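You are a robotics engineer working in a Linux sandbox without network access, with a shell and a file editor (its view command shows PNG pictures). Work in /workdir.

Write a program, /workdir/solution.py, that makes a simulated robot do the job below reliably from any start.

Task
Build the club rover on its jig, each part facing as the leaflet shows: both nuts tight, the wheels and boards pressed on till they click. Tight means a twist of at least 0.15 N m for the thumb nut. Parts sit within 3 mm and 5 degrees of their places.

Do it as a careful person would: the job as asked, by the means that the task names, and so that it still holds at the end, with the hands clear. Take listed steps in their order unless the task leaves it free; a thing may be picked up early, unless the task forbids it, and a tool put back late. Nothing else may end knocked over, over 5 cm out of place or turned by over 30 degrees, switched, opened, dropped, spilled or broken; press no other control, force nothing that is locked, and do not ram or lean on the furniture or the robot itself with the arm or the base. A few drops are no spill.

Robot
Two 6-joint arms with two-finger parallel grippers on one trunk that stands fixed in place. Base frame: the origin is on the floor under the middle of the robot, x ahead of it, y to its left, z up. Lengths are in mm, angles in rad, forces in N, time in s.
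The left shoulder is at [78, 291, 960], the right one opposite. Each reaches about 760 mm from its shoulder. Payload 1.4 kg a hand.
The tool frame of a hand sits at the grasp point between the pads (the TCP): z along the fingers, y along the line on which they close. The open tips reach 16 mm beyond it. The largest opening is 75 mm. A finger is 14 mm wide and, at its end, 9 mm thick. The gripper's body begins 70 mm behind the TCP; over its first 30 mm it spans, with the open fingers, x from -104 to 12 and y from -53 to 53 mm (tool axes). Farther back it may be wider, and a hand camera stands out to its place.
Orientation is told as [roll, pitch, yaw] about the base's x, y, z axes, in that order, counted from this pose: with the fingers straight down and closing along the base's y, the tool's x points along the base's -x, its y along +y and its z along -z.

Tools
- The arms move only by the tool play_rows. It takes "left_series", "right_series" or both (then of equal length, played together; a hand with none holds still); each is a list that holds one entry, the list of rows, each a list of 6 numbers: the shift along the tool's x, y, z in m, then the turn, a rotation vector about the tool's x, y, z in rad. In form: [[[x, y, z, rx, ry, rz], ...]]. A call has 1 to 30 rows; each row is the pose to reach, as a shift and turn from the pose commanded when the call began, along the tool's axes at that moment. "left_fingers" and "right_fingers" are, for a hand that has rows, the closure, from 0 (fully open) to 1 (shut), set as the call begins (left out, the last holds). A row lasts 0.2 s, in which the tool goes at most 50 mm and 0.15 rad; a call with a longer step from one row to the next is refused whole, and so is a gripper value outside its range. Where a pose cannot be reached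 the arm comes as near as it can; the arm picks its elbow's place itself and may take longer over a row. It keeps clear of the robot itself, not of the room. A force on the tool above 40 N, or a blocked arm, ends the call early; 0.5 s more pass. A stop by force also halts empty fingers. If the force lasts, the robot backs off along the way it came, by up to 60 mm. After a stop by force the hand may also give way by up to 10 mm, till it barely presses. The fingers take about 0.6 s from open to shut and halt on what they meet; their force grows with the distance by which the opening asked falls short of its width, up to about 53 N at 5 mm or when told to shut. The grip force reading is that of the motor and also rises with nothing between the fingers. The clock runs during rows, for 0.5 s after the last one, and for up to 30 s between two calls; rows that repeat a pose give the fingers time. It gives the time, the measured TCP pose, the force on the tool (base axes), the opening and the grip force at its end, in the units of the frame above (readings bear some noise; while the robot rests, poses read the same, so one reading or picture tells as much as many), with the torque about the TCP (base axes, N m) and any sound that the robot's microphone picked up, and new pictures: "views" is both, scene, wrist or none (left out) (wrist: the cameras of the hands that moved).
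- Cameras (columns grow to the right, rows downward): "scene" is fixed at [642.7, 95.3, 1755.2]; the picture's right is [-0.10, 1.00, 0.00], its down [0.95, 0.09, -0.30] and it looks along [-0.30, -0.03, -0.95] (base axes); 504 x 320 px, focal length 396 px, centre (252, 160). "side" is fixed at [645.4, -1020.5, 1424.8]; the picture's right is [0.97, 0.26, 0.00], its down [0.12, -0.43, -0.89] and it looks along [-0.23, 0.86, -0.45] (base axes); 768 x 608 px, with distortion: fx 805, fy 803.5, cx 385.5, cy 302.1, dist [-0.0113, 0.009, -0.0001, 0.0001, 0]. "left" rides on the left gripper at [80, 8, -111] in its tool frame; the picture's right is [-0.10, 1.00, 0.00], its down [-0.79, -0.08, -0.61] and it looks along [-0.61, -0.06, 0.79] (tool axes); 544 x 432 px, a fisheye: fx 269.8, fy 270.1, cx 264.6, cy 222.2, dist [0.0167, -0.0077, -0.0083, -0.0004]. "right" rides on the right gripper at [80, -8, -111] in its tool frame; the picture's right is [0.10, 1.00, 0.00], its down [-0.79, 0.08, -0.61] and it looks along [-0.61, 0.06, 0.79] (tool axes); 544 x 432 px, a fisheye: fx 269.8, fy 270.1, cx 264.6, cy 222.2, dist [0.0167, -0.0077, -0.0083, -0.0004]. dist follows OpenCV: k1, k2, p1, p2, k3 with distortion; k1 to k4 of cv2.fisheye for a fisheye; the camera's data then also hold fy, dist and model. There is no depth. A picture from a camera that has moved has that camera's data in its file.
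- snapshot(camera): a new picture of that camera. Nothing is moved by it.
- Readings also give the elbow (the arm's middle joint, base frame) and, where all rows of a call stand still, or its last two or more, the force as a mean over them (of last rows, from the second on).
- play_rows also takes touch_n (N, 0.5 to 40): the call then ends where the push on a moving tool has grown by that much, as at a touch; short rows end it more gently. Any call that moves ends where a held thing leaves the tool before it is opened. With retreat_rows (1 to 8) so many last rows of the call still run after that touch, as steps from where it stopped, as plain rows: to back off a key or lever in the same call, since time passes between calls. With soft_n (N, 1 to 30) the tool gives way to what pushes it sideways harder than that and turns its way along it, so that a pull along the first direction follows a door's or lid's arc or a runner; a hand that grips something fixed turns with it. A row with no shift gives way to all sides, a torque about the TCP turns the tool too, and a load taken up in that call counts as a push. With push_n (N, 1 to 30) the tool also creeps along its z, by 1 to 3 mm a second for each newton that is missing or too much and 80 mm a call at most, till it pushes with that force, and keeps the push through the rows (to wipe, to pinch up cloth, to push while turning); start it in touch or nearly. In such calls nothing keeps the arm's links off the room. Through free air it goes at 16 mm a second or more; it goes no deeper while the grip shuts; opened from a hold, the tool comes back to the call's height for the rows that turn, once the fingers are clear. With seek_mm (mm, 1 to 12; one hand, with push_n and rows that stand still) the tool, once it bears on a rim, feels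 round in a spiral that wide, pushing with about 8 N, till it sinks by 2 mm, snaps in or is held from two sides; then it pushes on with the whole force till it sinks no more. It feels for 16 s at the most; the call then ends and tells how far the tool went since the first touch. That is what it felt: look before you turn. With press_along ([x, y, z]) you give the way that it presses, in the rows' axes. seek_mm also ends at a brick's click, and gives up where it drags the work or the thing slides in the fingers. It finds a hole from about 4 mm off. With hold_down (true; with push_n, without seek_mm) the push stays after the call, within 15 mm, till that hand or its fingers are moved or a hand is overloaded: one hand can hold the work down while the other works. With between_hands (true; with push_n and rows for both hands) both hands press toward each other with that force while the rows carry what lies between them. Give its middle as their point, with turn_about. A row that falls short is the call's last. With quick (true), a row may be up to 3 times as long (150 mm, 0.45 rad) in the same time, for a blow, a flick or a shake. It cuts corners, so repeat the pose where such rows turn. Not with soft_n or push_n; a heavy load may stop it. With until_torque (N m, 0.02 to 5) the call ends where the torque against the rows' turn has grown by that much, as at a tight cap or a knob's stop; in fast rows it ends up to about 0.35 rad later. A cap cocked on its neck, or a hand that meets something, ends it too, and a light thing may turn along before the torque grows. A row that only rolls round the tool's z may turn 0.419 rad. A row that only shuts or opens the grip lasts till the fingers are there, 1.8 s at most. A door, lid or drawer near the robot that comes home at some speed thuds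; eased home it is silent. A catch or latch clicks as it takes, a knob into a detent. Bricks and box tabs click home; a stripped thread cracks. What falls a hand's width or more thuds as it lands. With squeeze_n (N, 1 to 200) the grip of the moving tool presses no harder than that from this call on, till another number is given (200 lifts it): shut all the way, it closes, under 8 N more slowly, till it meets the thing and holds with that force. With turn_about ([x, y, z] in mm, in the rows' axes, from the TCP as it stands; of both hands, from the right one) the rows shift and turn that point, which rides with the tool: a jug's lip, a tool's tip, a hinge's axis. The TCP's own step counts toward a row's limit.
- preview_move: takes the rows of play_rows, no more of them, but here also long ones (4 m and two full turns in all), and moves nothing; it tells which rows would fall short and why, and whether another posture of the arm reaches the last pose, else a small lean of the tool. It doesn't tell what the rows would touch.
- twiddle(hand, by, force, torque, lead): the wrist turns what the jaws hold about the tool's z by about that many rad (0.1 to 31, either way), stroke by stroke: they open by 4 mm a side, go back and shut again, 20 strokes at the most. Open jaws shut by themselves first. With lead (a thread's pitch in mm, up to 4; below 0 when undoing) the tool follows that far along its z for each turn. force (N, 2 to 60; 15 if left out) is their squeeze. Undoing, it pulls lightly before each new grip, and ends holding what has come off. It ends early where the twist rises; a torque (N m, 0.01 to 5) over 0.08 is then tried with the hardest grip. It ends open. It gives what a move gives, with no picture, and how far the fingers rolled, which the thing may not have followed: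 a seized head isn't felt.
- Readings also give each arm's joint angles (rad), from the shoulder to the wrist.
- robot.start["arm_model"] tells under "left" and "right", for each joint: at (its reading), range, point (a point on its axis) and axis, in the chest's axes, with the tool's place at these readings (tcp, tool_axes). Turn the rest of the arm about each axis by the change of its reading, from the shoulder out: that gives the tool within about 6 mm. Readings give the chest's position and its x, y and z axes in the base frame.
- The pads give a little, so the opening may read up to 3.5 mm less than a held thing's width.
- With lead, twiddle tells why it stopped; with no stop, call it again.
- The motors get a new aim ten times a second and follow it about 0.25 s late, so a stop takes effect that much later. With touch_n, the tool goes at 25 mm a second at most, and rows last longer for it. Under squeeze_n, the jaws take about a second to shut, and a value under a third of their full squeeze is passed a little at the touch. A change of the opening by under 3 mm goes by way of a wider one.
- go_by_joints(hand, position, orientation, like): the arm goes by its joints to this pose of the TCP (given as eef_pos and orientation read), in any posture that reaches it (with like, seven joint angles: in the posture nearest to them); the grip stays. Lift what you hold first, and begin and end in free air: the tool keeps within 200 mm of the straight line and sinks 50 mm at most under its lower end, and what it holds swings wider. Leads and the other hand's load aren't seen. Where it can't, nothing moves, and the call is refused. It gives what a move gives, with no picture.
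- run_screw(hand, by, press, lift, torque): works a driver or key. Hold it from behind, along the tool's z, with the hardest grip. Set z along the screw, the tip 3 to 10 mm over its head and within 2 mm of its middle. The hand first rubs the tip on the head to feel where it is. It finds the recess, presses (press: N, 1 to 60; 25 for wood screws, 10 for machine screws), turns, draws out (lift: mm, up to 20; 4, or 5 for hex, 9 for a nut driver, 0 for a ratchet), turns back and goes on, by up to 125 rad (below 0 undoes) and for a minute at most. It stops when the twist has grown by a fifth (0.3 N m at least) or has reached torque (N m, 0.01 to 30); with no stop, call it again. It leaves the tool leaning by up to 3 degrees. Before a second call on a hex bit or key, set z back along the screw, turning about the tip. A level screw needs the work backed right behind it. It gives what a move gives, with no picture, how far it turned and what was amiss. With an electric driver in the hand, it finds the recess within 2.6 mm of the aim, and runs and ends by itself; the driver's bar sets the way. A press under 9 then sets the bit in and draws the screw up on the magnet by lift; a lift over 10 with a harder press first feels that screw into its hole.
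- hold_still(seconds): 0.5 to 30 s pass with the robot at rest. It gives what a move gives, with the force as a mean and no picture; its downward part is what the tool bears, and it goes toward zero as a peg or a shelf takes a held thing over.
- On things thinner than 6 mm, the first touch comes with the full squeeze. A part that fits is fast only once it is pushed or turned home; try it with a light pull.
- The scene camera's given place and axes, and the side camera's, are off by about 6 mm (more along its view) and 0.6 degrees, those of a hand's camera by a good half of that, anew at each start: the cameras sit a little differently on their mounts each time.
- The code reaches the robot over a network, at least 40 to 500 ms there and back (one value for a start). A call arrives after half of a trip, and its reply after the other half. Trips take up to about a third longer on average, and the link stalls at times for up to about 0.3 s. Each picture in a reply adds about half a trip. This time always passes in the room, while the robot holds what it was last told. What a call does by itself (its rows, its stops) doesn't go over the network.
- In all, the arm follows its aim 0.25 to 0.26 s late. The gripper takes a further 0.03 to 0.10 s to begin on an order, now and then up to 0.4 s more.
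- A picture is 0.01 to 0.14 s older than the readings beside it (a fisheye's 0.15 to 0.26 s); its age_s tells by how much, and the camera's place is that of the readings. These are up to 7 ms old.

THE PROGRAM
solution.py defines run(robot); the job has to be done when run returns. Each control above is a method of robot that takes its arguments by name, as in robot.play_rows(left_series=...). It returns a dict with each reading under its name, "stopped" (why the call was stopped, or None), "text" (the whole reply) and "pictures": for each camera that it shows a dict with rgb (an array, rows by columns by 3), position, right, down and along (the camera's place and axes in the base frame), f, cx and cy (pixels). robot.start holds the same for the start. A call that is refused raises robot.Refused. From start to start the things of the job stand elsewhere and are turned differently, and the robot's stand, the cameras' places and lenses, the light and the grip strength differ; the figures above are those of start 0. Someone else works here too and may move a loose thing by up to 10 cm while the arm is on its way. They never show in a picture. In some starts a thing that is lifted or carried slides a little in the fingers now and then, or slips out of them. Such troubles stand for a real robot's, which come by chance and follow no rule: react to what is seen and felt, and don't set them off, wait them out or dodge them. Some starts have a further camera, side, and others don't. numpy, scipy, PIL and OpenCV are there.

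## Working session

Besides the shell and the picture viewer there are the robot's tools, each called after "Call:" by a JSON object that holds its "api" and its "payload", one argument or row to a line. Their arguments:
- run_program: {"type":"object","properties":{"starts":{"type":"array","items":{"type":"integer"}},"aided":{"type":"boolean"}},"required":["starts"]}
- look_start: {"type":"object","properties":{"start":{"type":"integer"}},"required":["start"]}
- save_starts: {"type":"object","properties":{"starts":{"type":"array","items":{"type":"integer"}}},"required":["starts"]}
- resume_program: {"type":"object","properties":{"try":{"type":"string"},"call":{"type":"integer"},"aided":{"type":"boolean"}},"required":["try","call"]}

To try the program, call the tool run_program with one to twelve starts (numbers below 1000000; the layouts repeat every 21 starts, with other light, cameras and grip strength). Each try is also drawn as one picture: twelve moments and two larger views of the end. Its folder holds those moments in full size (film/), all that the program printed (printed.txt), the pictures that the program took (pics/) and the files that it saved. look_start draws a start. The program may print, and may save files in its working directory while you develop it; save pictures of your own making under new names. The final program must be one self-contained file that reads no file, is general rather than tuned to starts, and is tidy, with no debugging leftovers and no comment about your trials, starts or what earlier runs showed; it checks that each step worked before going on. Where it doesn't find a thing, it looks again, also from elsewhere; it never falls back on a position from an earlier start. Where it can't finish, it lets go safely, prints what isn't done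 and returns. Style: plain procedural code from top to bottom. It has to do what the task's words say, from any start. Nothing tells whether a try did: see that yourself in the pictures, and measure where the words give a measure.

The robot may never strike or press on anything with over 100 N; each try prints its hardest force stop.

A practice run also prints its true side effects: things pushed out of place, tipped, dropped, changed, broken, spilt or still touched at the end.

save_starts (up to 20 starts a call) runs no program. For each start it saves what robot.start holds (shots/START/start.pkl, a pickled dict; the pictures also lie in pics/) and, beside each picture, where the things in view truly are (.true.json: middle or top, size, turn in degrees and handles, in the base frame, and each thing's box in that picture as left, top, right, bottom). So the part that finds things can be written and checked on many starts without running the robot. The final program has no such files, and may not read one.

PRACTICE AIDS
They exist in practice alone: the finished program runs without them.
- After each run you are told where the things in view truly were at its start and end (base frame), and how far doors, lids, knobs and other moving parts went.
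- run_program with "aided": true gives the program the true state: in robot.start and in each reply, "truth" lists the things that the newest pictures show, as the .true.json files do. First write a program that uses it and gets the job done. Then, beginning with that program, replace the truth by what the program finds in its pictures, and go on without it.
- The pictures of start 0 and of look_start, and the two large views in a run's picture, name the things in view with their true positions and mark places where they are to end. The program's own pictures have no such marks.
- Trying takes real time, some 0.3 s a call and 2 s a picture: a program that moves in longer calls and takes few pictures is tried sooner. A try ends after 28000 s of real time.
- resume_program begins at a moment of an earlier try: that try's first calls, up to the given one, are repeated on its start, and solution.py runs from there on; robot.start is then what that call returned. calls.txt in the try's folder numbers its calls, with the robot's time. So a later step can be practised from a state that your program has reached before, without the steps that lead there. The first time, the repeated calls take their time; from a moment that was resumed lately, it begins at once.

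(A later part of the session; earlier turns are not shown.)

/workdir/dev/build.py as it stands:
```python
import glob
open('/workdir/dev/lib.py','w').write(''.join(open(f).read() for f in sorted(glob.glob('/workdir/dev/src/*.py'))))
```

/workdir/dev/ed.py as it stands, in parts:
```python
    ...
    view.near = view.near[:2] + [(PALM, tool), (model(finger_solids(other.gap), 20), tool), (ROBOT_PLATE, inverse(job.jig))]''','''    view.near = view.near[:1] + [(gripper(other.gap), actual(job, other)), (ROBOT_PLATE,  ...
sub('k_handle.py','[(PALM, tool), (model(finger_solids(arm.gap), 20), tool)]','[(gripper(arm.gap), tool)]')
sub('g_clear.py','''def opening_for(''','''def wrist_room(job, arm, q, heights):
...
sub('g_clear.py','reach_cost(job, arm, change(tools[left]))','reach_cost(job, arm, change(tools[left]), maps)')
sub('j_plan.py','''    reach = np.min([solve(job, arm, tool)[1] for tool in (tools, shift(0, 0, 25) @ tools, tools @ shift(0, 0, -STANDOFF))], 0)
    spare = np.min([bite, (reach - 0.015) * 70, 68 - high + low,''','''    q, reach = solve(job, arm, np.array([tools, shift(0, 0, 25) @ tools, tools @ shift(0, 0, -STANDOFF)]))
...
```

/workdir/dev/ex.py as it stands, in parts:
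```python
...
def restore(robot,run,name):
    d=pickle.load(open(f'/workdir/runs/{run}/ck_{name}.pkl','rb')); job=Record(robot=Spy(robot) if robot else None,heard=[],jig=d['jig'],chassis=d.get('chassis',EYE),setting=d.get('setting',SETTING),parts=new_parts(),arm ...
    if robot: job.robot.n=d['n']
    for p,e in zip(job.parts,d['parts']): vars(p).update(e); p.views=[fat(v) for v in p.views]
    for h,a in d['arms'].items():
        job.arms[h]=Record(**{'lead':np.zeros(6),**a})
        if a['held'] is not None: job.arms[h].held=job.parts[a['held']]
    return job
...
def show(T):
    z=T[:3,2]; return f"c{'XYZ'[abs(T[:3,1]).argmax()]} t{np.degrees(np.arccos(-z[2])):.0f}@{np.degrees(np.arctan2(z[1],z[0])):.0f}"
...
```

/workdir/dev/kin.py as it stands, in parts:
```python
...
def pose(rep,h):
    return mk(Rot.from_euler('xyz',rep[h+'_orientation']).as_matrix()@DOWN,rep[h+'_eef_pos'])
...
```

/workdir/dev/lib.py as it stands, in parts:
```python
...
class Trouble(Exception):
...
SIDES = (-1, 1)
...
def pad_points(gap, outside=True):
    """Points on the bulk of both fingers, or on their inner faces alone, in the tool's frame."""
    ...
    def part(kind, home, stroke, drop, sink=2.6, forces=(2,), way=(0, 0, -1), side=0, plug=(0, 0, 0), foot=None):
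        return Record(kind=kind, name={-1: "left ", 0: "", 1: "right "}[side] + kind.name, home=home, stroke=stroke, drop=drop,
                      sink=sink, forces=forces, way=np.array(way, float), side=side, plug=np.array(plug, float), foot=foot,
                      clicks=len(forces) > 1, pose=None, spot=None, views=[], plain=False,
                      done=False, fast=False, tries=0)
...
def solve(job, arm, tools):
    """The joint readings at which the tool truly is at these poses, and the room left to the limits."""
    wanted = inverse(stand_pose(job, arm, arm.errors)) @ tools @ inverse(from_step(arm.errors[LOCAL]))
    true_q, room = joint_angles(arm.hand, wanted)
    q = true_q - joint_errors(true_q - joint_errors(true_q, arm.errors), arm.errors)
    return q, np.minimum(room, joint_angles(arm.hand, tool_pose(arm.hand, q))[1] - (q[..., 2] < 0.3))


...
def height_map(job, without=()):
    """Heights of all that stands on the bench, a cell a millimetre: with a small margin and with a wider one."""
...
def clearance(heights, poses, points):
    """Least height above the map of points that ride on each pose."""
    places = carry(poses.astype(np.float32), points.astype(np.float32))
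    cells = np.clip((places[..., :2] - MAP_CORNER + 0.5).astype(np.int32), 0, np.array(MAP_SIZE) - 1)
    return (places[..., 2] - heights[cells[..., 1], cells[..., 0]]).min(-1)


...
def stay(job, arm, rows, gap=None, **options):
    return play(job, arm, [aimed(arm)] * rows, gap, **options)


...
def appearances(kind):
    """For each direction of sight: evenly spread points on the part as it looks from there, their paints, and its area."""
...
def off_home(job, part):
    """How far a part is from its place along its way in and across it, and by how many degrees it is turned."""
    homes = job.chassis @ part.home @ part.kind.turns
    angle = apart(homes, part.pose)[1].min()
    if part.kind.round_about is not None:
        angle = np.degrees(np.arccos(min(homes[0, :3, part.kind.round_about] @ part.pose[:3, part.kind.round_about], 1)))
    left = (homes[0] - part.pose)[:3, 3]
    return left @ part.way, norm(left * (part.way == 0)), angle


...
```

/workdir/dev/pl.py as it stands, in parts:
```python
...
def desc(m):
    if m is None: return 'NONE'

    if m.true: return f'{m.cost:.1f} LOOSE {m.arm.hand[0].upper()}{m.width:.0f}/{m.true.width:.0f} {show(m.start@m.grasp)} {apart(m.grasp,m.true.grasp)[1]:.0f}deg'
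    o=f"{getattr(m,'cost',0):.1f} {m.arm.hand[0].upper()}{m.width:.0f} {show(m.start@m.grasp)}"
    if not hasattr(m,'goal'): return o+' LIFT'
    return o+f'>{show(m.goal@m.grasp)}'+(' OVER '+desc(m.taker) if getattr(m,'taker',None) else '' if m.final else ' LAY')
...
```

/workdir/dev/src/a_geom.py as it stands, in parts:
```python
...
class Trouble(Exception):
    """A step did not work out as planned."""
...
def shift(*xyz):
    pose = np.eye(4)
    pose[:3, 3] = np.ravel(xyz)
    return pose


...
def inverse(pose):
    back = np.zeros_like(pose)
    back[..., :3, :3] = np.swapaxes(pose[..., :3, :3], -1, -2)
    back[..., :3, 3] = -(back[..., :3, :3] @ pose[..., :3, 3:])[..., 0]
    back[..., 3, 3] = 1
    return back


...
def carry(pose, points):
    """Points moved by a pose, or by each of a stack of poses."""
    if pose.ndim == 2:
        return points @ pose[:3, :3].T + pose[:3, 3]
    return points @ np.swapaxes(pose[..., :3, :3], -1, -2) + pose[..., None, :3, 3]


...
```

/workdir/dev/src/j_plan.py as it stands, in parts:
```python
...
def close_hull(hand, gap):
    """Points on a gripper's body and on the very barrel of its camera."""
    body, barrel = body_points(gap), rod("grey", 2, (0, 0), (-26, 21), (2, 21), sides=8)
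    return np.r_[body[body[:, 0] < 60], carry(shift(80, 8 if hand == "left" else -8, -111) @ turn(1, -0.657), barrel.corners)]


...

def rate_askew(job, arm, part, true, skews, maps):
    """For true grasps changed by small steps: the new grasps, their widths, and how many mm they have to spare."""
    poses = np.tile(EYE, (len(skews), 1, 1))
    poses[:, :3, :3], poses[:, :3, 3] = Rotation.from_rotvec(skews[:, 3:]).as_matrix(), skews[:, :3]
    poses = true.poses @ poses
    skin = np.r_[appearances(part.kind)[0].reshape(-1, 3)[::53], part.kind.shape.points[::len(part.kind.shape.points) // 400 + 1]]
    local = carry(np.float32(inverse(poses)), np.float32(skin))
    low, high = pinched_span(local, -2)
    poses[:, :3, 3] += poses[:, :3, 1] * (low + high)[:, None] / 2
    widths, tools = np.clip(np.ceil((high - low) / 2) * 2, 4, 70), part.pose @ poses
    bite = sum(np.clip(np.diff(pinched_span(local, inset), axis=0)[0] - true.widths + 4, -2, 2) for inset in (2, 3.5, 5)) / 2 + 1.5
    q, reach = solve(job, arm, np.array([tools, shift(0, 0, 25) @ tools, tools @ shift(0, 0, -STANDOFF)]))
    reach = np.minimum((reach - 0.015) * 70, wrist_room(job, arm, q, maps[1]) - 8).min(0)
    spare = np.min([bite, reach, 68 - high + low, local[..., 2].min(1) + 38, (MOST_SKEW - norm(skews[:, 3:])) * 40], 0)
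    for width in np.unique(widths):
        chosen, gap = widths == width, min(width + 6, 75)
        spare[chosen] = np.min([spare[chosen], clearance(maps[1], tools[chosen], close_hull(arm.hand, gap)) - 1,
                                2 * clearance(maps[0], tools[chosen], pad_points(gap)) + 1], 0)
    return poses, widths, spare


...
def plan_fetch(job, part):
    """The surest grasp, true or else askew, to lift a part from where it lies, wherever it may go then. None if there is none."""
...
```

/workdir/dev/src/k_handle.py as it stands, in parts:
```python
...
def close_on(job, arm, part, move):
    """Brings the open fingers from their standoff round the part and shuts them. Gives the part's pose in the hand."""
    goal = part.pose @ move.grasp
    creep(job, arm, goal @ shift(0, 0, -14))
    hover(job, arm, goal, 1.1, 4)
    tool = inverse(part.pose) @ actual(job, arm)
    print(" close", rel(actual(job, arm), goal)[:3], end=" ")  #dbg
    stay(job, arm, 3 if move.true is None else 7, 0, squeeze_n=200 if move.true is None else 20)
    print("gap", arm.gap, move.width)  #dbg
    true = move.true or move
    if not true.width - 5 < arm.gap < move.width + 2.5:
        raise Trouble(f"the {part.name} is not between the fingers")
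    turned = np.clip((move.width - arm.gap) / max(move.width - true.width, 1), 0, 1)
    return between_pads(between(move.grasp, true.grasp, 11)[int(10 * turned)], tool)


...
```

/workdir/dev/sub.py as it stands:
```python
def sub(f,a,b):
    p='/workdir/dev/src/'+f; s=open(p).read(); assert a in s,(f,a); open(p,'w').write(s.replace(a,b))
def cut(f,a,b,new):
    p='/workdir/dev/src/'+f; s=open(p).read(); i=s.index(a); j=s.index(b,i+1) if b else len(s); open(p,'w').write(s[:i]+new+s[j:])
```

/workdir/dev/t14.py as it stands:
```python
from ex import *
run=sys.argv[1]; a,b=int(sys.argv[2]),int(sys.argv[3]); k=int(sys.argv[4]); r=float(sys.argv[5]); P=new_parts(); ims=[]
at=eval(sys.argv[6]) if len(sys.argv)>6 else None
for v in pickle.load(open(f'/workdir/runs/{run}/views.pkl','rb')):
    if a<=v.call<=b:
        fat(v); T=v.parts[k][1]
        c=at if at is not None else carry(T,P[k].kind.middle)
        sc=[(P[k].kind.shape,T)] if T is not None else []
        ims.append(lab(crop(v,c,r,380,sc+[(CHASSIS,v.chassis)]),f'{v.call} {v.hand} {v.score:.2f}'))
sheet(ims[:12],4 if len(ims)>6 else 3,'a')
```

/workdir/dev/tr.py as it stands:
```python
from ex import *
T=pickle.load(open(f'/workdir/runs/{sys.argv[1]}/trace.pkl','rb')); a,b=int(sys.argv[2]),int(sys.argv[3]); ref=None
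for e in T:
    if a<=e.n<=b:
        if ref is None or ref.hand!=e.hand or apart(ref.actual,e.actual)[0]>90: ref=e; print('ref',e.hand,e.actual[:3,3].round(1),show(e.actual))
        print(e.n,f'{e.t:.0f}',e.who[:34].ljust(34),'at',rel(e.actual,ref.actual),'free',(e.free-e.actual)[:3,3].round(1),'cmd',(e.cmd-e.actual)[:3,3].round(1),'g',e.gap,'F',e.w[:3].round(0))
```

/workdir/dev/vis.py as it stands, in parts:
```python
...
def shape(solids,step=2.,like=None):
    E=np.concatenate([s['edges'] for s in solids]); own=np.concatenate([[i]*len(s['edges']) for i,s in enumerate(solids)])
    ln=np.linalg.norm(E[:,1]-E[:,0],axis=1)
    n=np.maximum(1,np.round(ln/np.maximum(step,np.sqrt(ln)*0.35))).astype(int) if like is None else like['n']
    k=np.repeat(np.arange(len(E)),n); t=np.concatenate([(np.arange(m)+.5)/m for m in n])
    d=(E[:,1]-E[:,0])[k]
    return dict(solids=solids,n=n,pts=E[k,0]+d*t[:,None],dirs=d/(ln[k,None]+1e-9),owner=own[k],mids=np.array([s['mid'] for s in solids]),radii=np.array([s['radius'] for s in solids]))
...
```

```bash
cd /workdir/dev; export OMP_NUM_THREADS=1 OPENBLAS_NUM_THREADS=1; python3 tr.py 046_start246 572 600;  python3 t14.py 046_start246 572 640 7 75 "(50,60,790)"
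```

```text
ref left [-19.4  66.8 977.6] cX t40@45
573 1421 travel<look_from<watch             at [0. 0. 0. 0. 0. 0.] free [ 3.9 -1.6 -2.6] cmd [ 2.3  1.  -0.4] g 75.1 F [-2. -1. -1.]
ref right [ 78.6  54.9 789.3] cZ t45@89
575 1424 creep<hover<feel_in                at [0. 0. 0. 0. 0. 0.] free [1.4 1.  5.7] cmd [2.8 1.3 3.8] g 54.7 F [ 7. 15. -3.]
576 1426 creep<hover<feel_in                at [ 0.8 -0.9 -0.3  0.1 -0.2 -0.2] free [0.6 1.9 6. ] cmd [2.7 2.6 6.7] g 54.7 F [ 2.  4. -1.]
577 1427 creep<hover<feel_in                at [ 0.8 -0.5  0.9  0.2 -0.3 -0.3] free [0.6 1.5 4.7] cmd [2.9 3.1 8.2] g 54.7 F [ 5. 17. -5.]
578 1429 creep<hover<feel_in                at [ 1.  -0.5  1.4  0.2 -0.2 -0.4] free [0.4 1.5 4.2] cmd [3.  3.7 9.8] g 54.7 F [ 0.  0. -1.]
579 1431 press<feel_in<put_in               at [-6.9  1.9  5.7  0.4 -0.4 -0.8] free [-11.3  -1.5  -1. ] cmd [-8.6  1.5  6.4] g 54.7 F [ 0. -6. -1.]
580 1432 press<push_home<put_in             at [-7.6  2.1  5.4  0.3 -0.7 -0.9] free [-17.9  -1.3  -0.9] cmd [-15.3   1.7   6.5] g 54.7 F [ 2.  0. -0.]
581 1434 press<push_home<put_in             at [-8.8  2.6  5.9  0.3 -0.4 -0.9] free [-29.4  -2.5  -2.3] cmd [-26.8   0.6   5. ] g 54.7 F [ 2. -3. -0.]
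582 1435 press<push_home<put_in             at [-10.    2.7   6.7   0.2  -0.4  -0.7] free [-40.8  -3.4  -3.4] cmd [-38.2  -0.2   3.9] g 54.7 F [ 5. -0. -1.]
583 1437 press<push_home<put_in             at [-11.5   3.4   7.1   0.4  -0.3  -0.7] free [-55.8  -6.1  -3.8] cmd [-53.4  -2.8   3.4] g 54.7 F [ 9.  5. -1.]
584 1438 relax<put_in<move_part             at [-6.4  3.7  9.3  0.4 -0.9 -1.6] free [-5.1 -0.3 -2.2] cmd [-2.4  2.6  5.3] g 54.7 F [ 2.  0. -3.]
587 1444 creep<put_in<move_part             at [ 2.9  0.4  8.2  0.2 -1.4 -2.6] free [ 0.  -1.2 -2.8] cmd [2.7 1.6 4.8] g 54.7 F [-2. -7. -1.]
590 1448 creep<hover<feel_in                at [-2.  -1.2 10.2 -0.7 -0.7 -1.8] free [-0.8 -1.  -3.8] cmd [1.9 1.3 2.4] g 54.7 F [ 2.  4. -1.]
591 1450 creep<hover<feel_in                at [-1.  -0.8  7.9 -0.1 -0.8 -1.8] free [-1.8 -1.4 -1.5] cmd [0.6 0.4 3. ] g 54.7 F [ 1.  3. -1.]
592 1451 creep<hover<feel_in                at [-1.1 -0.6  9.2 -0.3 -1.2 -1.4] free [-1.7 -1.5 -2.9] cmd [-0.2 -0.3  0.9] g 54.7 F [ 1.  3. -0.]
593 1453 creep<hover<feel_in                at [-1.2 -1.2  9.1 -0.5 -0.9 -1.5] free [-1.6 -1.  -2.7] cmd [-0.8 -0.5 -0.2] g 54.7 F [ 0. -0.  0.]
594 1455 press<feel_in<put_in               at [-4.  -0.2  7.6  0.1 -0.4 -1.5] free [-18.4  -2.4  -2.2] cmd [-18.3  -2.3  -0.9] g 54.7 F [ 3.  4. -0.]
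595 1457 press<feel_in<put_in               at [-4.  -0.4  7.5  0.3 -0.7 -1.7] free [-15.9  -3.8  -3.1] cmd [-15.8  -3.7  -1.8] g 54.7 F [ 4.  5. -1.]
596 1458 press<feel_in<put_in               at [-4.2 -1.8  7.9  0.7 -0.7 -1.6] free [-15.7  -5.3  -2.2] cmd [-15.7  -5.2  -0.9] g 54.7 F [2. 5. 0.]
597 1460 press<feel_in<put_in               at [-4.3 -1.8  6.8  0.3 -0.7 -1.7] free [-15.5  -1.5  -7.2] cmd [-15.4  -1.4  -5.9] g 54.7 F [-1. -7.  1.]
598 1462 press<feel_in<put_in               at [-4.3 -1.9  9.7 -1.3 -0.2 -1.8] free [-15.6   3.3   1. ] cmd [-15.6   3.3   2.3] g 54.7 F [-1. -9. -1.]
599 1463 press<feel_in<put_in               at [-3.9 -1.2  7.7  0.6 -0.7 -1.6] free [-15.9  -4.8  -6.2] cmd [-15.9  -4.7  -4.9] g 54.7 F [ 5. 13. -2.]
600 1465 creep<put_in<move_part             at [ 1.2 -2.1  9.6 -0.3 -0.4 -1.1] free [ 0.  -0.1 -3.2] cmd [ 0.1 -0.1 -1.9] g 54.7 F [ 3. 11. -2.]
```

View /workdir/v/a.png

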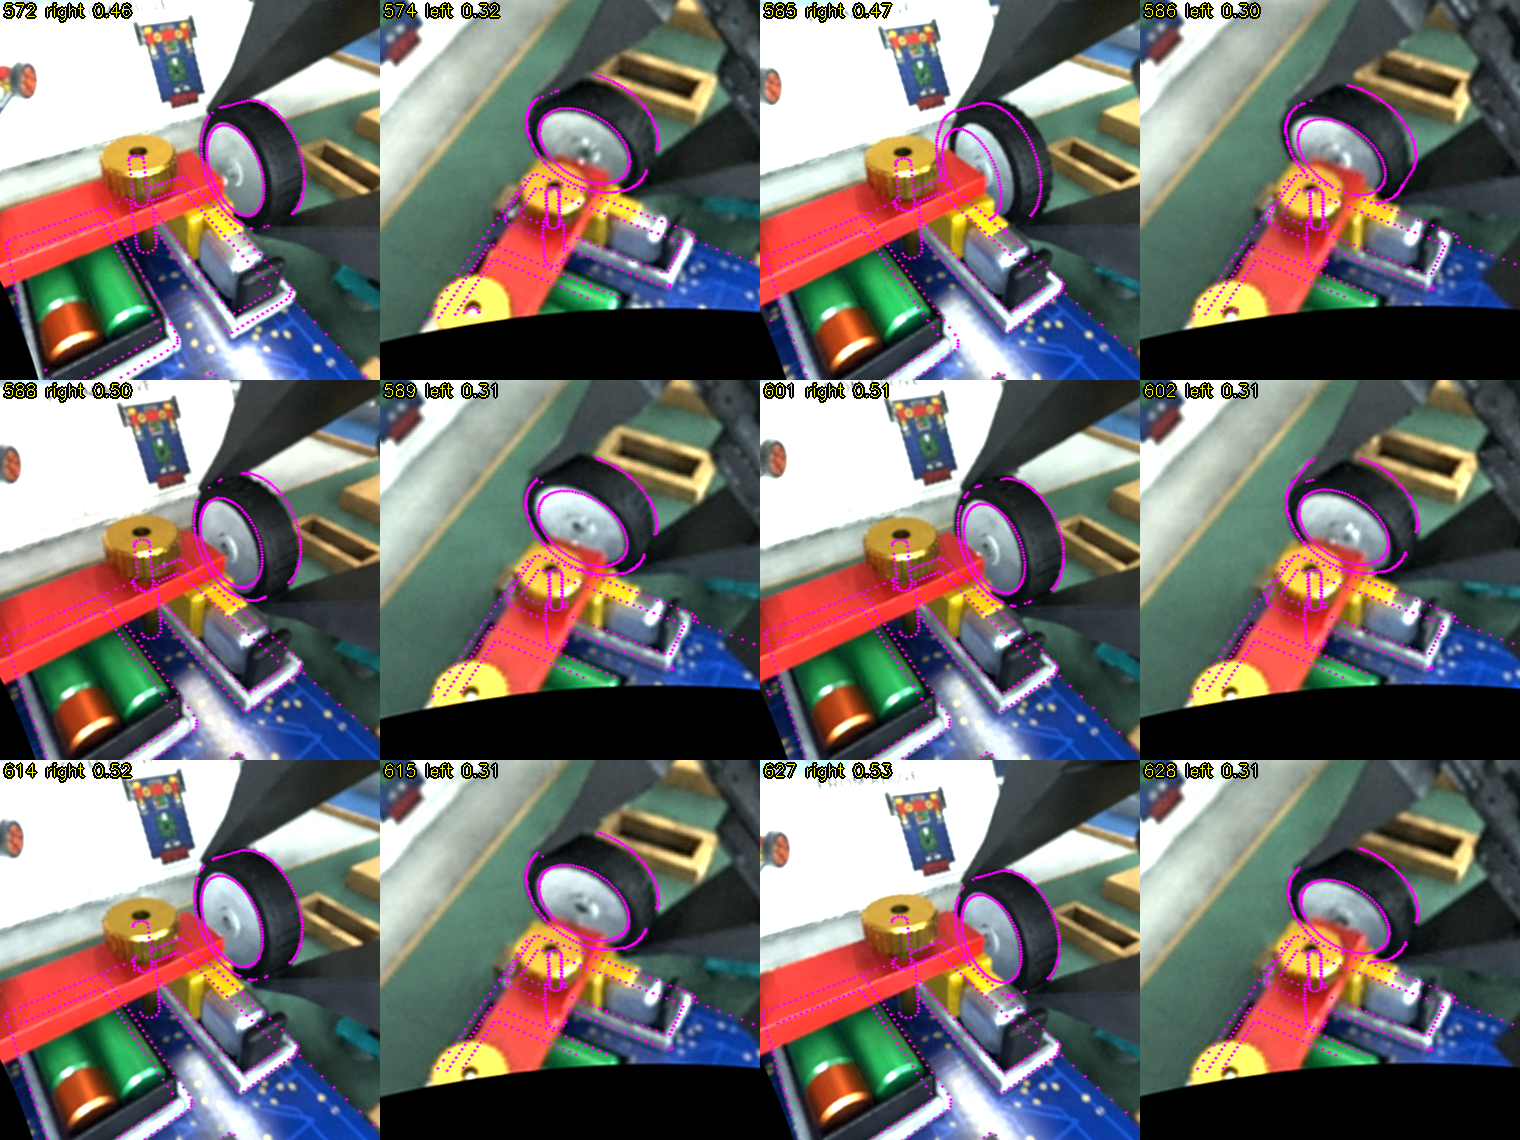

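```bash
cd /workdir/dev; export OMP_NUM_THREADS=1 OPENBLAS_NUM_THREADS=1; cat t32.py; python3 - <<'E'
from sub import *
sub('j_plan.py','''def rate_askew(job''','''def rim_bite(points, true_points, widths):
    """How far inside the pads' outline a round part has the two opposite spots at which it is to be pinched."""
    x, _, z = np.moveaxis(points, -1, 0)
    inside = np.min([16 - z, 7 - x, 0.7 * (x - np.minimum(1.2 * z - 20, -7))], 0)
    return np.min([np.where(side * true_points[..., 1] > widths[:, None] / 2 - 0.15, inside, -20).max(1) for side in SIDES], 0)


def rate_askew(job''')
sub('j_plan.py','''    q, reach = solve(job, arm, np.array([tools, shift(0, 0, 25)''','''    if part.kind.round_about is not None:
        bite = np.minimum(bite, rim_bite(local, carry(np.float32(inverse(true.poses)), np.float32(skin)), true.widths) - 3)
    q, reach = solve(job, arm, np.array([tools, shift(0, 0, 25)''')
E
python3 build.py; cat > t34.py <<'E'
from ex import *
from pl import desc
import time
job=restore(None,'046_start237','4'); part=job.parts[4]
print(part.pose.round(2))
for t in range(3):
    part.tries=t; t0=time.time(); m=plan_fetch(job,part); a=m or job.askew
    T=a.start@a.grasp; q,room=solve(job,a.arm,T)
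    print(desc(m),a.spare.round(1),show(T),'slope',T[2,1].round(2),'q',q.round(2),room.round(2),round(time.time()-t0))
    print(' corners',[(carry(T,np.array([x,s*11.35,16]))-part.pose[:3,3]).round(1) for s in SIDES for x in (-4.6,5.8)])
    maps=height_map(job,[part]); print(' hull',clearance(maps[1],T,close_hull('left',a.width+6)),'pads',clearance(maps[0],T,pad_points(a.width+6)))
E
python3 t34.py
```

```text
from ex import *
r=sys.argv[1]; T=pickle.load(open(f'/workdir/runs/{r}/trace.pkl','rb')); V=pickle.load(open(f'/workdir/runs/{r}/views.pkl','rb'))
for i,e in enumerate(T):
    if e.who.startswith('stay<close_on') and int(sys.argv[2])<e.n<int(sys.argv[3]):
        v=[v for v in V if v.call<e.n][-1]; N=v.parts[int(sys.argv[4])][1]; A=T[i-1].actual
        h=unit(A[:3,2]*(1,1,0)); F=pose_of(np.array([h,np.cross(UP,h),UP]).T,N[:3,3])
        print(e.n,show(A),'gap',e.gap,'q',e.q.round(2),'nut',N[:3,3].round(1))
        for s in SIDES: print('   pad',s,[carry(inverse(F)@A,np.array([x,s*11.3,16])).round(1) for x in (7,-7)])
        print('   cam low',carry(A,close_hull(e.hand,38))[:,2].min().round(1))
[[   0.38    0.93   -0.   -376.57]
 [  -0.93    0.38    0.     11.3 ]
 [   0.     -0.      1.    746.31]
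 [   0.      0.      0.      1.  ]]
9.3 LOOSE L24/23 cY t53@140 14deg 0.8 cY t53@140 slope -0.15 q [-0.13  1.5   0.45  0.21 -0.16 -0.29] 0.03 4
 corners [array([-1.5, 13.5,  9.3]), array([ 4.4, 11.1,  1.2]), array([-13.9,  -5.2,   5.9]), array([-8. , -7.6, -2.2])]
 hull 1.8007812 pads 1.2301636
8.7 LOOSE L24/23 cY t53@134 13deg 1.2 cY t53@134 slope -0.1 q [-0.11  1.48  0.48  0.19 -0.07 -0.16] 0.04 3
 corners [array([ 1.7, 12.9,  8.4]), array([7. , 9.3, 0.2]), array([-13.3,  -4. ,   6.1]), array([-8. , -7.6, -2.1])]
 hull 2.1604004 pads 0.10424805
8.2 LOOSE L24/23 cY t53@135 7deg 1.3 cY t53@135 slope -0.08 q [-0.12  1.48  0.48  0.19 -0.08 -0.14] 0.03 3
 corners [array([ 1.6, 13.2,  8.9]), array([6.7, 9.5, 0.6]), array([-13.6,  -3.6,   7. ]), array([-8.4, -7.4, -1.2])]
 hull 2.3254395 pads 0.42248535
```

```bash
cd /workdir/dev; export OMP_NUM_THREADS=1 OPENBLAS_NUM_THREADS=1; python3 t32.py 046_start237 142 200 4; python3 tr.py 046_start237 148 172; grep -A12 '## left thumb nut' /workdir/runs/046_start237/log.txt | cut -c1-300 | head -24;  python3 t14.py 046_start237 143 175 4 50
```

```text
152 cY t53@135 gap 0.2 q [-0.11  1.42  0.61  0.12 -0.08 -0.27] nut [-376.7   12.   746.4]
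   pad -1 [array([ -1.4, -12.3,   0.9]), array([ 6.7, -9.1, 11.8])]
   pad 1 [array([-4.5,  9.7, -3.3]), array([ 3.6, 12.9,  7.7])]
   cam low 751.9
168 cX t55@129 gap 35.3 q [-0.11  1.51  0.45  0.14  0.01  0.19] nut [-385.2   17.2  746.5]
   pad -1 [array([ -1.2, -10.1,   2.7]), array([  6.6, -12.4,  14.1])]
   pad 1 [array([ 0.9, 12.2,  5.9]), array([ 8.8,  9.8, 17.2])]
   cam low 752.4
185 cY t53@133 gap 0.0 q [-0.09  1.5   0.48  0.16 -0.04 -0.3 ] nut [-385.3   16.   746.7]
   pad -1 [array([ -3. , -12.9,   0.9]), array([ 5. , -9. , 11.7])]
   pad 1 [array([-6.8,  8.8, -4.2]), array([ 1.3, 12.7,  6.6])]
   cam low 752.1
ref left [-362.6   -1.8  777.9] cY t54@135
149 352 creep<close_on<pick                at [0. 0. 0. 0. 0. 0.] free [ 1.7 -2.7 -8.2] cmd [-0.1 -0.4 -1.3] g 37.8 F [ 7. -8.  0.]
150 353 creep<hover<close_on               at [ -7.3   7.1 -10.7  -0.3   0.2  -0.2] free [ 1.  -1.9 -5.9] cmd [ 0.1 -1.  -2.7] g 37.8 F [ 8. -9.  2.]
151 355 creep<hover<close_on               at [ -6.    5.4 -17.6  -0.8  -0.3  -0.2] free [-0.3 -0.1  1.1] cmd [-0.7 -0.1  1.6] g 37.8 F [-5.  5. -1.]
152 359 stay<close_on<pick                 at [ -5.9   4.8 -15.8  -0.9  -0.5  -0.4] free [-0.3  0.4 -1.3] cmd [-0.8  0.4 -0.2] g 0.2 F [ 2. -3.  0.]
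153 361 stay<recover<set_back              at [ -6.2   5.1 -16.1  -0.8  -0.4  -0.4] free [ 0.1  0.2 -0.9] cmd [-0.5  0.2  0.1] g 19.7 F [-3.  4. -1.]
154 362 creep<draw_back<recover            at [  4.4  -8.7 -10.   -1.5  -0.9  -0.4] free [0.7 2.5 5.9] cmd [-0.1  2.9  6.9] g 19.7 F [ 2. -2. -2.]
155 364 creep<draw_back<recover            at [ 6.4 -5.   6.3 -1.1 -0.7 -0.8] free [-1.3 -1.2  4.6] cmd [-1.8  0.2  8.3] g 19.7 F [-11.  13.  -5.]
ref right [ 51.2  55.8 848.3] cY t5@-173
156 366 stay<recover<set_back              at [0. 0. 0. 0. 0. 0.] free [-0.5 -0.3 -0.5] cmd [-0.1  0.9  3.4] g 50.7 F [-6.  2. -0.]
ref left [-376.8  -36.8  846. ] cY t55@150
157 368 travel<look_from<view_of           at [0. 0. 0. 0. 0. 0.] free [1.2 1.9 1.3] cmd [0.4 2.4 6.9] g 19.7 F [-11.  13.  -1.]
159 371 travel<look_from<view_of           at [-22.5   8.5   6.6   0.3   0.7 -29.9] free [-0.9 -1.4 -3.8] cmd [-0.6 -0.1  0.4] g 19.7 F [-8.  8.  1.]
161 378 travel<travel_to<pick              at [ 16.5  23.5 -63.8  -5.6   5.6 -27.4] free [ 1.3 -0.3  1.4] cmd [0.4 0.4 1.4] g 38.0 F [-7.  9. -0.]
163 380 creep<close_on<pick                at [  5.4  36.7 -69.1  -5.7   6.1 -27. ] free [ 0.8  0.8 -5.5] cmd [ 1.1  1.  -4.6] g 38.0 F [ 6. -9.  2.]
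164 382 creep<hover<close_on               at [ -3.3  48.3 -68.8  -4.9   7.1 -27. ] free [  2.3  -2.  -13.8] cmd [  3.4  -1.9 -15.4] g 38.0 F [ 10. -12.   3.]
ref left [-378.7   10.5  764.8] cX t55@129
165 384 creep<hover<close_on               at [0. 0. 0. 0. 0. 0.] free [ 0.9 -0.9 -1.4] cmd [ 3.3 -2.1 -9.1] g 38.0 F [ 6. -9.  2.]
166 385 creep<hover<close_on               at [-0.7  1.2  0.1  0.2  0.2  0. ] free [ 1.6 -2.1 -1.5] cmd [ 4.4 -3.7 -9.8] g 38.0 F [ 1. -1.  1.]
167 387 creep<hover<close_on               at [-0.4 -0.6  0.7 -0.1  0.1  0.1] free [ 1.3 -0.4 -2.1] cmd [  4.9  -2.9 -11. ] g 38.0 F [  9. -10.   2.]
168 388 stay<close_on<pick                 at [ 0.1 -2.2 -7.4 -0.4 -0.5 -0.1] free [-3.8  2.3 10.1] cmd [0. 0. 0.] g 35.3 F [ 19. -24.   5.]
169 389 stay<recover<set_back              at [-1.5  0.3  1.3  0.3  0.4  0.1] free [-2.2 -0.2  1.4] cmd [ 1.7 -2.5 -8.7] g 41.3 F [-8. 10. -2.]
171 392 creep<draw_back<recover            at [  9.7 -12.3   5.8  -0.7  -0.4  -0.1] free [-0.8 -1.2  7.2] cmd [ 1.7 -1.8 -2.6] g 41.3 F [ 1. -3.  2.]
172 394 creep<draw_back<recover            at [ 12.6 -15.9  16.2  -1.3  -0.8   0. ] free [-3.7  2.4 11.9] cmd [-1.7  1.4  5.3] g 41.3 F [-4.  6. -2.]
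## left thumb nut left 24.0 cY t53@137 LOOSE 2.4 7.8 t 341.1
 refit 0.67 [0.55 0.53 0.99] True [-0.4  0.4 -0.1 -0.  -0.  -1.7] close [ 0.3  0.1 -1.1] gap 0.2 24.0
the left thumb nut is not between the fingers; trying again
 closely left thumb nut [-377.   12.  746.] [0.7  1.62 1.49]
## left thumb nut left 24.0 cX t55@128 LOOSE 0.5 9.3 t 370.9
 refit 0.64 [0.99 0.5  1.46] True [-0.1 -0.  -0.  -0.  -0.   0.3] close [-1.3  0.3  2.1]  >> 168 ['stopped in row 1 (left hand): the force on the tool passed its limit at 40 N (the readings are from after the stop); the commanded pose is now the mea'] the left arm was stopped: stopped in row 1 (left
 closely left thumb nut [-385.   17.  746.] [0.69 1.94 1.41]
## left thumb nut left 24.0 cY t53@133 LOOSE 1.6 9.2 t 401.0
 refit 0.69 [0.93 0.6  1.48] True [ 0.   0.2 -0.1 -0.  -0.   0.2] close [ 0.2  0.2 -0.7] gap 0.0 24.0
the left thumb nut is not between the fingers; trying again
 closely left thumb nut [-385.   16.  747.] [0.63 1.4  1.45]
## left thumb nut left 26.0 cX t56@124 LOOSE 0.5 10.5 t 434.6
 refit 0.57 [1.   0.57 0.69] True [ 0.   0.1  0.  -0.  -0.   1.7] close [-3.4  1.3  3.7] gap 0.0 26.0
the left thumb nut is not between the fingers; trying again
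 closely left thumb nut [-390.   20.  747.] [0.74 1.97 1.61]
## left thumb nut left 26.0 cX t60@107 LOOSE 0.2 11.1 t 470.7
 refit 0.64 [0.98 0.57 1.46] True [ 0.3 -0.2  0.  -0.   0.   2.7] close [-3.7 -1.4 -0. ] gap 0.0 26.0
the left thumb nut is not between the fingers; trying again
 >> 218 ['left hand out of reach, approached as far as the arm can: row 1 (row 1: the arm is stretched; short by 0.0 mm and 0.07 rad)']  closely left thumb nut [-391.   22.  746.] [0.7  1.82 1.25]
## left thumb nut left 26.0 cX t60@108 LOOSE 0.2 11.0 t 504.8
 refit 0.51 [1.   0.57 0.87] True [-1.6  0.6 -1.   0.   0.  -1.8]a pose is out of the left arm's reach; trying again
 closely left thumb nut [-394.   31.  747.] [0.76 2.07 1.73]
## left thumb nut left 26.0 cX t60@113 LOOSE -0.7 12.1 t 529.7
 refit 0.62 [1.   0.49 0.9 ] True [-0.6  0.4 -0.4  0.   0.  -1. ] >> 240 ['stopped in row 3 (left hand): the force on the tool passed its limit at 40 N (the readings are from after the stop); the commanded pose is now the mea'] the left arm was stopped: stopped in row 3 (left hand): the force on the
```

View /workdir/v/a.png

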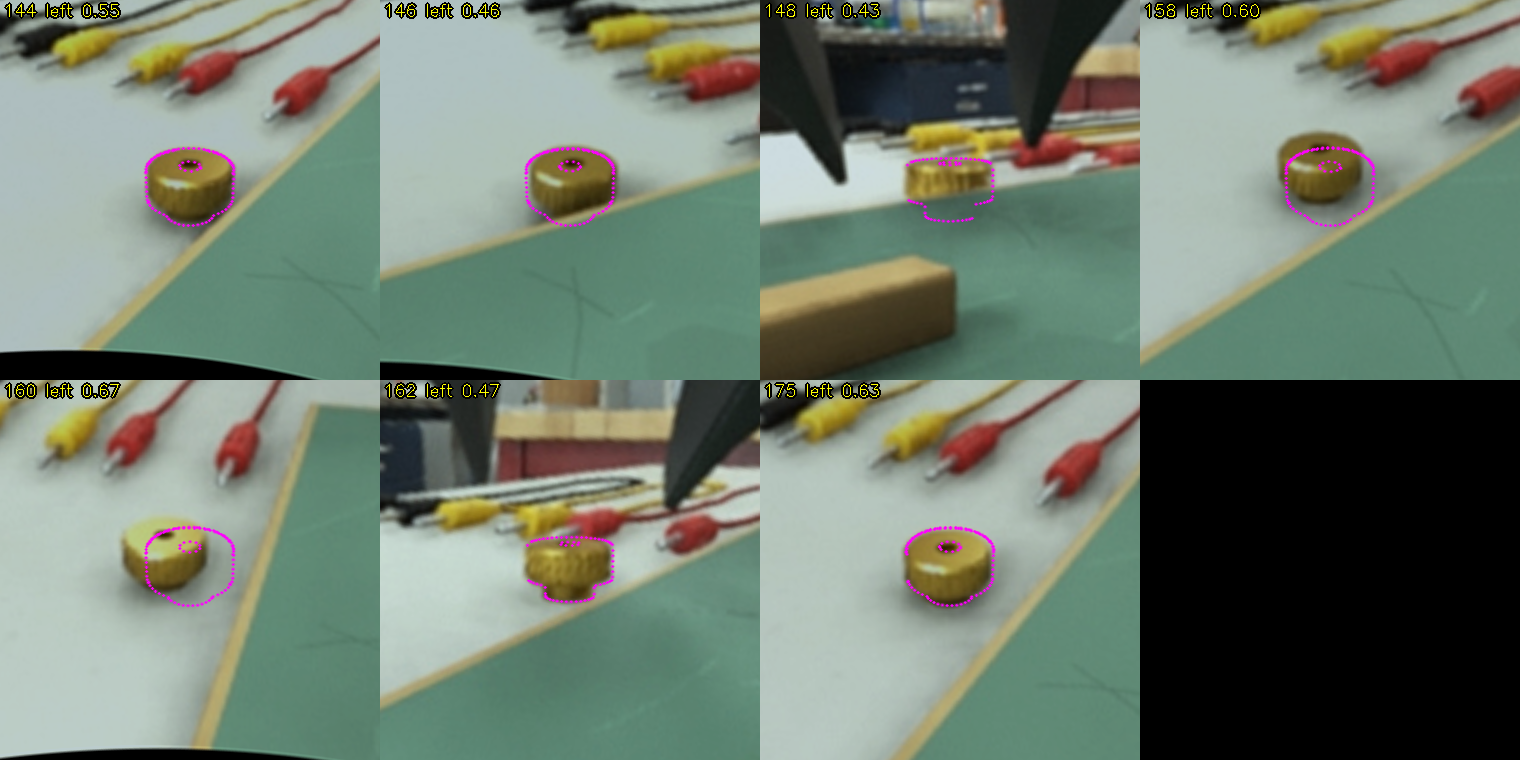

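```bash
cd /workdir/dev; export OMP_NUM_THREADS=1 OPENBLAS_NUM_THREADS=1; python3 - <<'E'
from sub import *
cut('j_plan.py','def rim_bite','def rate_askew','''def skin_of(kind):
    return np.float32(np.r_[appearances(kind)[0].reshape(-1, 3)[::53], kind.shape.points[::len(kind.shape.points) // 400 + 1]])


def rim_bite(kind, poses, true_poses, widths):
    """How far within the pads' outline a round part has the two opposite spots where it is to be pinched. Else it squirts out."""
    x, _, z = np.moveaxis(carry(np.float32(inverse(poses)), skin_of(kind)), -1, 0)
    within = np.min([16 - z, 7 - x, 0.7 * (x - np.minimum(1.2 * z - 20, -7))], 0)
    across = carry(np.float32(inverse(true_poses)), skin_of(kind))[..., 1]
    return np.min([np.where(side * across > np.array(widths)[..., None] / 2 - 0.15, within, -20).max(-1) for side in SIDES], 0)


''')
sub('j_plan.py','''    skin = np.r_[appearances(part.kind)[0].reshape(-1, 3)[::53], part.kind.shape.points[::len(part.kind.shape.points) // 400 + 1]]
    local = carry(np.float32(inverse(poses)), np.float32(skin))''','''    local = carry(np.float32(inverse(poses)), skin_of(part.kind))''')
sub('j_plan.py','''rim_bite(local, carry(np.float32(inverse(true.poses)), np.float32(skin)), true.widths) - 3)''','''rim_bite(part.kind, poses, true.poses, true.widths) - 3.5)''')
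sub('k_handle.py','''    stay(job, arm, 3 if move.true is None else 7''','''    if move.true is not None and part.kind.round_about is not None and rim_bite(part.kind, tool, move.true.grasp, move.true.width) < 3:
        raise Trouble(f"the fingers fall short of the {part.name}")
    stay(job, arm, 3 if move.true is None else 7''')
E
python3 build.py; python3 t34.py;  grep -A6 '## tighten' /workdir/runs/046_start246/log.txt | cut -c1-1500 | tail -22
```

```text
[[   0.38    0.93   -0.   -376.57]
 [  -0.93    0.38    0.     11.3 ]
 [   0.     -0.      1.    746.31]
 [   0.      0.      0.      1.  ]]
8.8 LOOSE L24/23 cY t53@131 10deg 1.1 cY t53@131 slope -0.14 q [-0.1   1.48  0.48  0.19 -0.01 -0.17] 0.03 6
 corners [array([ 1.2, 13.3,  8.8]), array([6.6, 9.8, 0.7]), array([-14.2,  -3.1,   5.6]), array([-8.7, -6.6, -2.5])]
 hull 2.1369019 pads 1.1077881
9.0 LOOSE L24/23 cY t53@135 9deg 0.4 cY t53@135 slope -0.02 q [-0.12  1.48  0.48  0.18 -0.09 -0.07] 0.03 6
 corners [array([ 2. , 13.8,  8.8]), array([6.6, 9.5, 0.5]), array([-13.9,  -2.5,   8.4]), array([-9.3, -6.7,  0.1])]
 hull 1.9209595 pads -0.26104736
8.7 LOOSE L24/23 cY t52@134 11deg 1.2 cY t52@134 slope -0.12 q [-0.11  1.49  0.47  0.2  -0.07 -0.18] 0.03 5
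 corners [array([ 1.4, 12.9,  8.3]), array([6.9, 9.5, 0.2]), array([-13.3,  -4.2,   5.7]), array([-7.8, -7.7, -2.5])]
 hull 2.4542847 pads 0.28424072
## tighten left cX t30@96 138 t 552.2
 [132 0.10 g21.2 z-0.4] [132 0.13 g21.4 z-4.7] [132 0.09 g21.0 z-2.8] [132 0.14 g21.3 z-2.1] [132 0.10 g21.6 z-2.2] [132 0.10 g21.0 z-3.3] [132 0.04 g21.9 z-1.2] [132 0.10 g21.0 z-4.8] [132 0.04 g21.2 z-0.4] [132 0.00 g21.6 z-1.8] [132 0.13 g21.3 z-5.8] [132 0.03 g22.0 z-4.6] [132 0.03 g21.1 z-4.5] [132 0.09 g21.0 z-2.4] [132 0.02 g21.6 z-3.1] [132 0.03 g21.4 z-1.7] >> 309 ['stopped in row 13 (left hand): the torque grew by the amount asked; the commanded pose is now the measured one']  [88 -0.09 g21.1 z-1.6 STOP] >> 313 ['stopped in row 3 (left hand): the torque grew by the amount asked; the commanded pose is now the measured one']  [7 -0.14 g21.1 z-2.3 STOP] TIGHT 6.1 t 792.9
 watch 370 0.0 [-0.7  0.6 -0.3] END 0.63 [-0.7  0.3  1.4] chassis [-0.  -0.3  0.3] []
CKPT 5 318 t 799.2
 closely right thumb nut [-196.  158.  746.] [0.31 0.79 1.37]
 closely right thumb nut [-197.  158.  748.] [0.35 1.27 1.49]
## right thumb nut left 22.7 cX t35@76 LIFT 1.6 t 816.5
--
## tighten left cX t45@85 126 t 919.3
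 [120 0.08 g21.2 z-19.6] [120 0.08 g21.3 z-18.2] [120 0.07 g21.4 z-12.5] [120 -0.01 g21.6 z-15.4] [120 0.05 g21.2 z-14.9] [120 0.04 g21.1 z-17.0]the nut is not between the fingers; trying again
 closely right thumb nut [ 26.  56. 816.] [0.62 2.71 1.31]
## tighten left cX t45@85 126 t 1028.3
 [120 0.08 g21.3 z0.3] [120 0.01 g21.1 z-8.4] [120 0.05 g21.4 z-19.8] [120 0.04 g21.3 z-14.1] [120 0.03 g21.4 z-17.1] [120 0.04 g21.4 z-12.6] [120 -0.02 g21.5 z-17.7] [120 0.09 g21.0 z-4.8] [120 0.02 g21.3 z-13.8] [120 0.05 g21.3 z-10.8] [120 0.08 g21.4 z-18.9] [120 0.11 g21.2 z-15.7] [120 -0.03 g21.1 z-13.4] [120 0.13 g21.4 z-17.1] [120 0.08 g21.2 z-11.2] [120 0.15 g21.4 z-19.6] [120 0.13 g21.4 z-0.3] >> 487 ['stopped in row 3 (left hand): the torque grew by the amount asked; the commanded pose is now the measured one']  [23 -0.05 g21.0 z1.8 STOP]the nut is not between the fingers; trying again
 closely right thumb nut [ 26.  56. 814.] [0.62 2.71 1.39]
## tighten left cX t40@79 114 t 1273.3
 >> 507 ['stopped in row 3 (left hand): the torque grew by the amount asked; the commanded pose is now the measured one']  [15 -0.03 g20.9 z1.7 STOP] >> 512 ['stopped in row 3 (left hand): the torque grew by the amount asked; the commanded pose is now the measured one']  [15 -0.02 g21.0 z4.5 STOP] TIGHT 0.1 t 1301.3
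 watch 370 0.0 [-0.5  0.8 -0.3] END 0.44 [-0.7  0.1  1.7] chassis [0.1 0.1 0.5] []
CKPT 6 517 t 1307.6
## left wheel left 56 cY t35@-12 cY t35@1 1.5 t 1307.6
 refit 0.57 [0.92 0.59 2.31] True [ 0.1  0.5 -0.   0.   0.3  0.4] close [ 0.9  0.7 -0.3] gap 52.9 56
 grip 0.61 207 [-0.6 -0.1  0.   0.2 -0.7  0.6]
```

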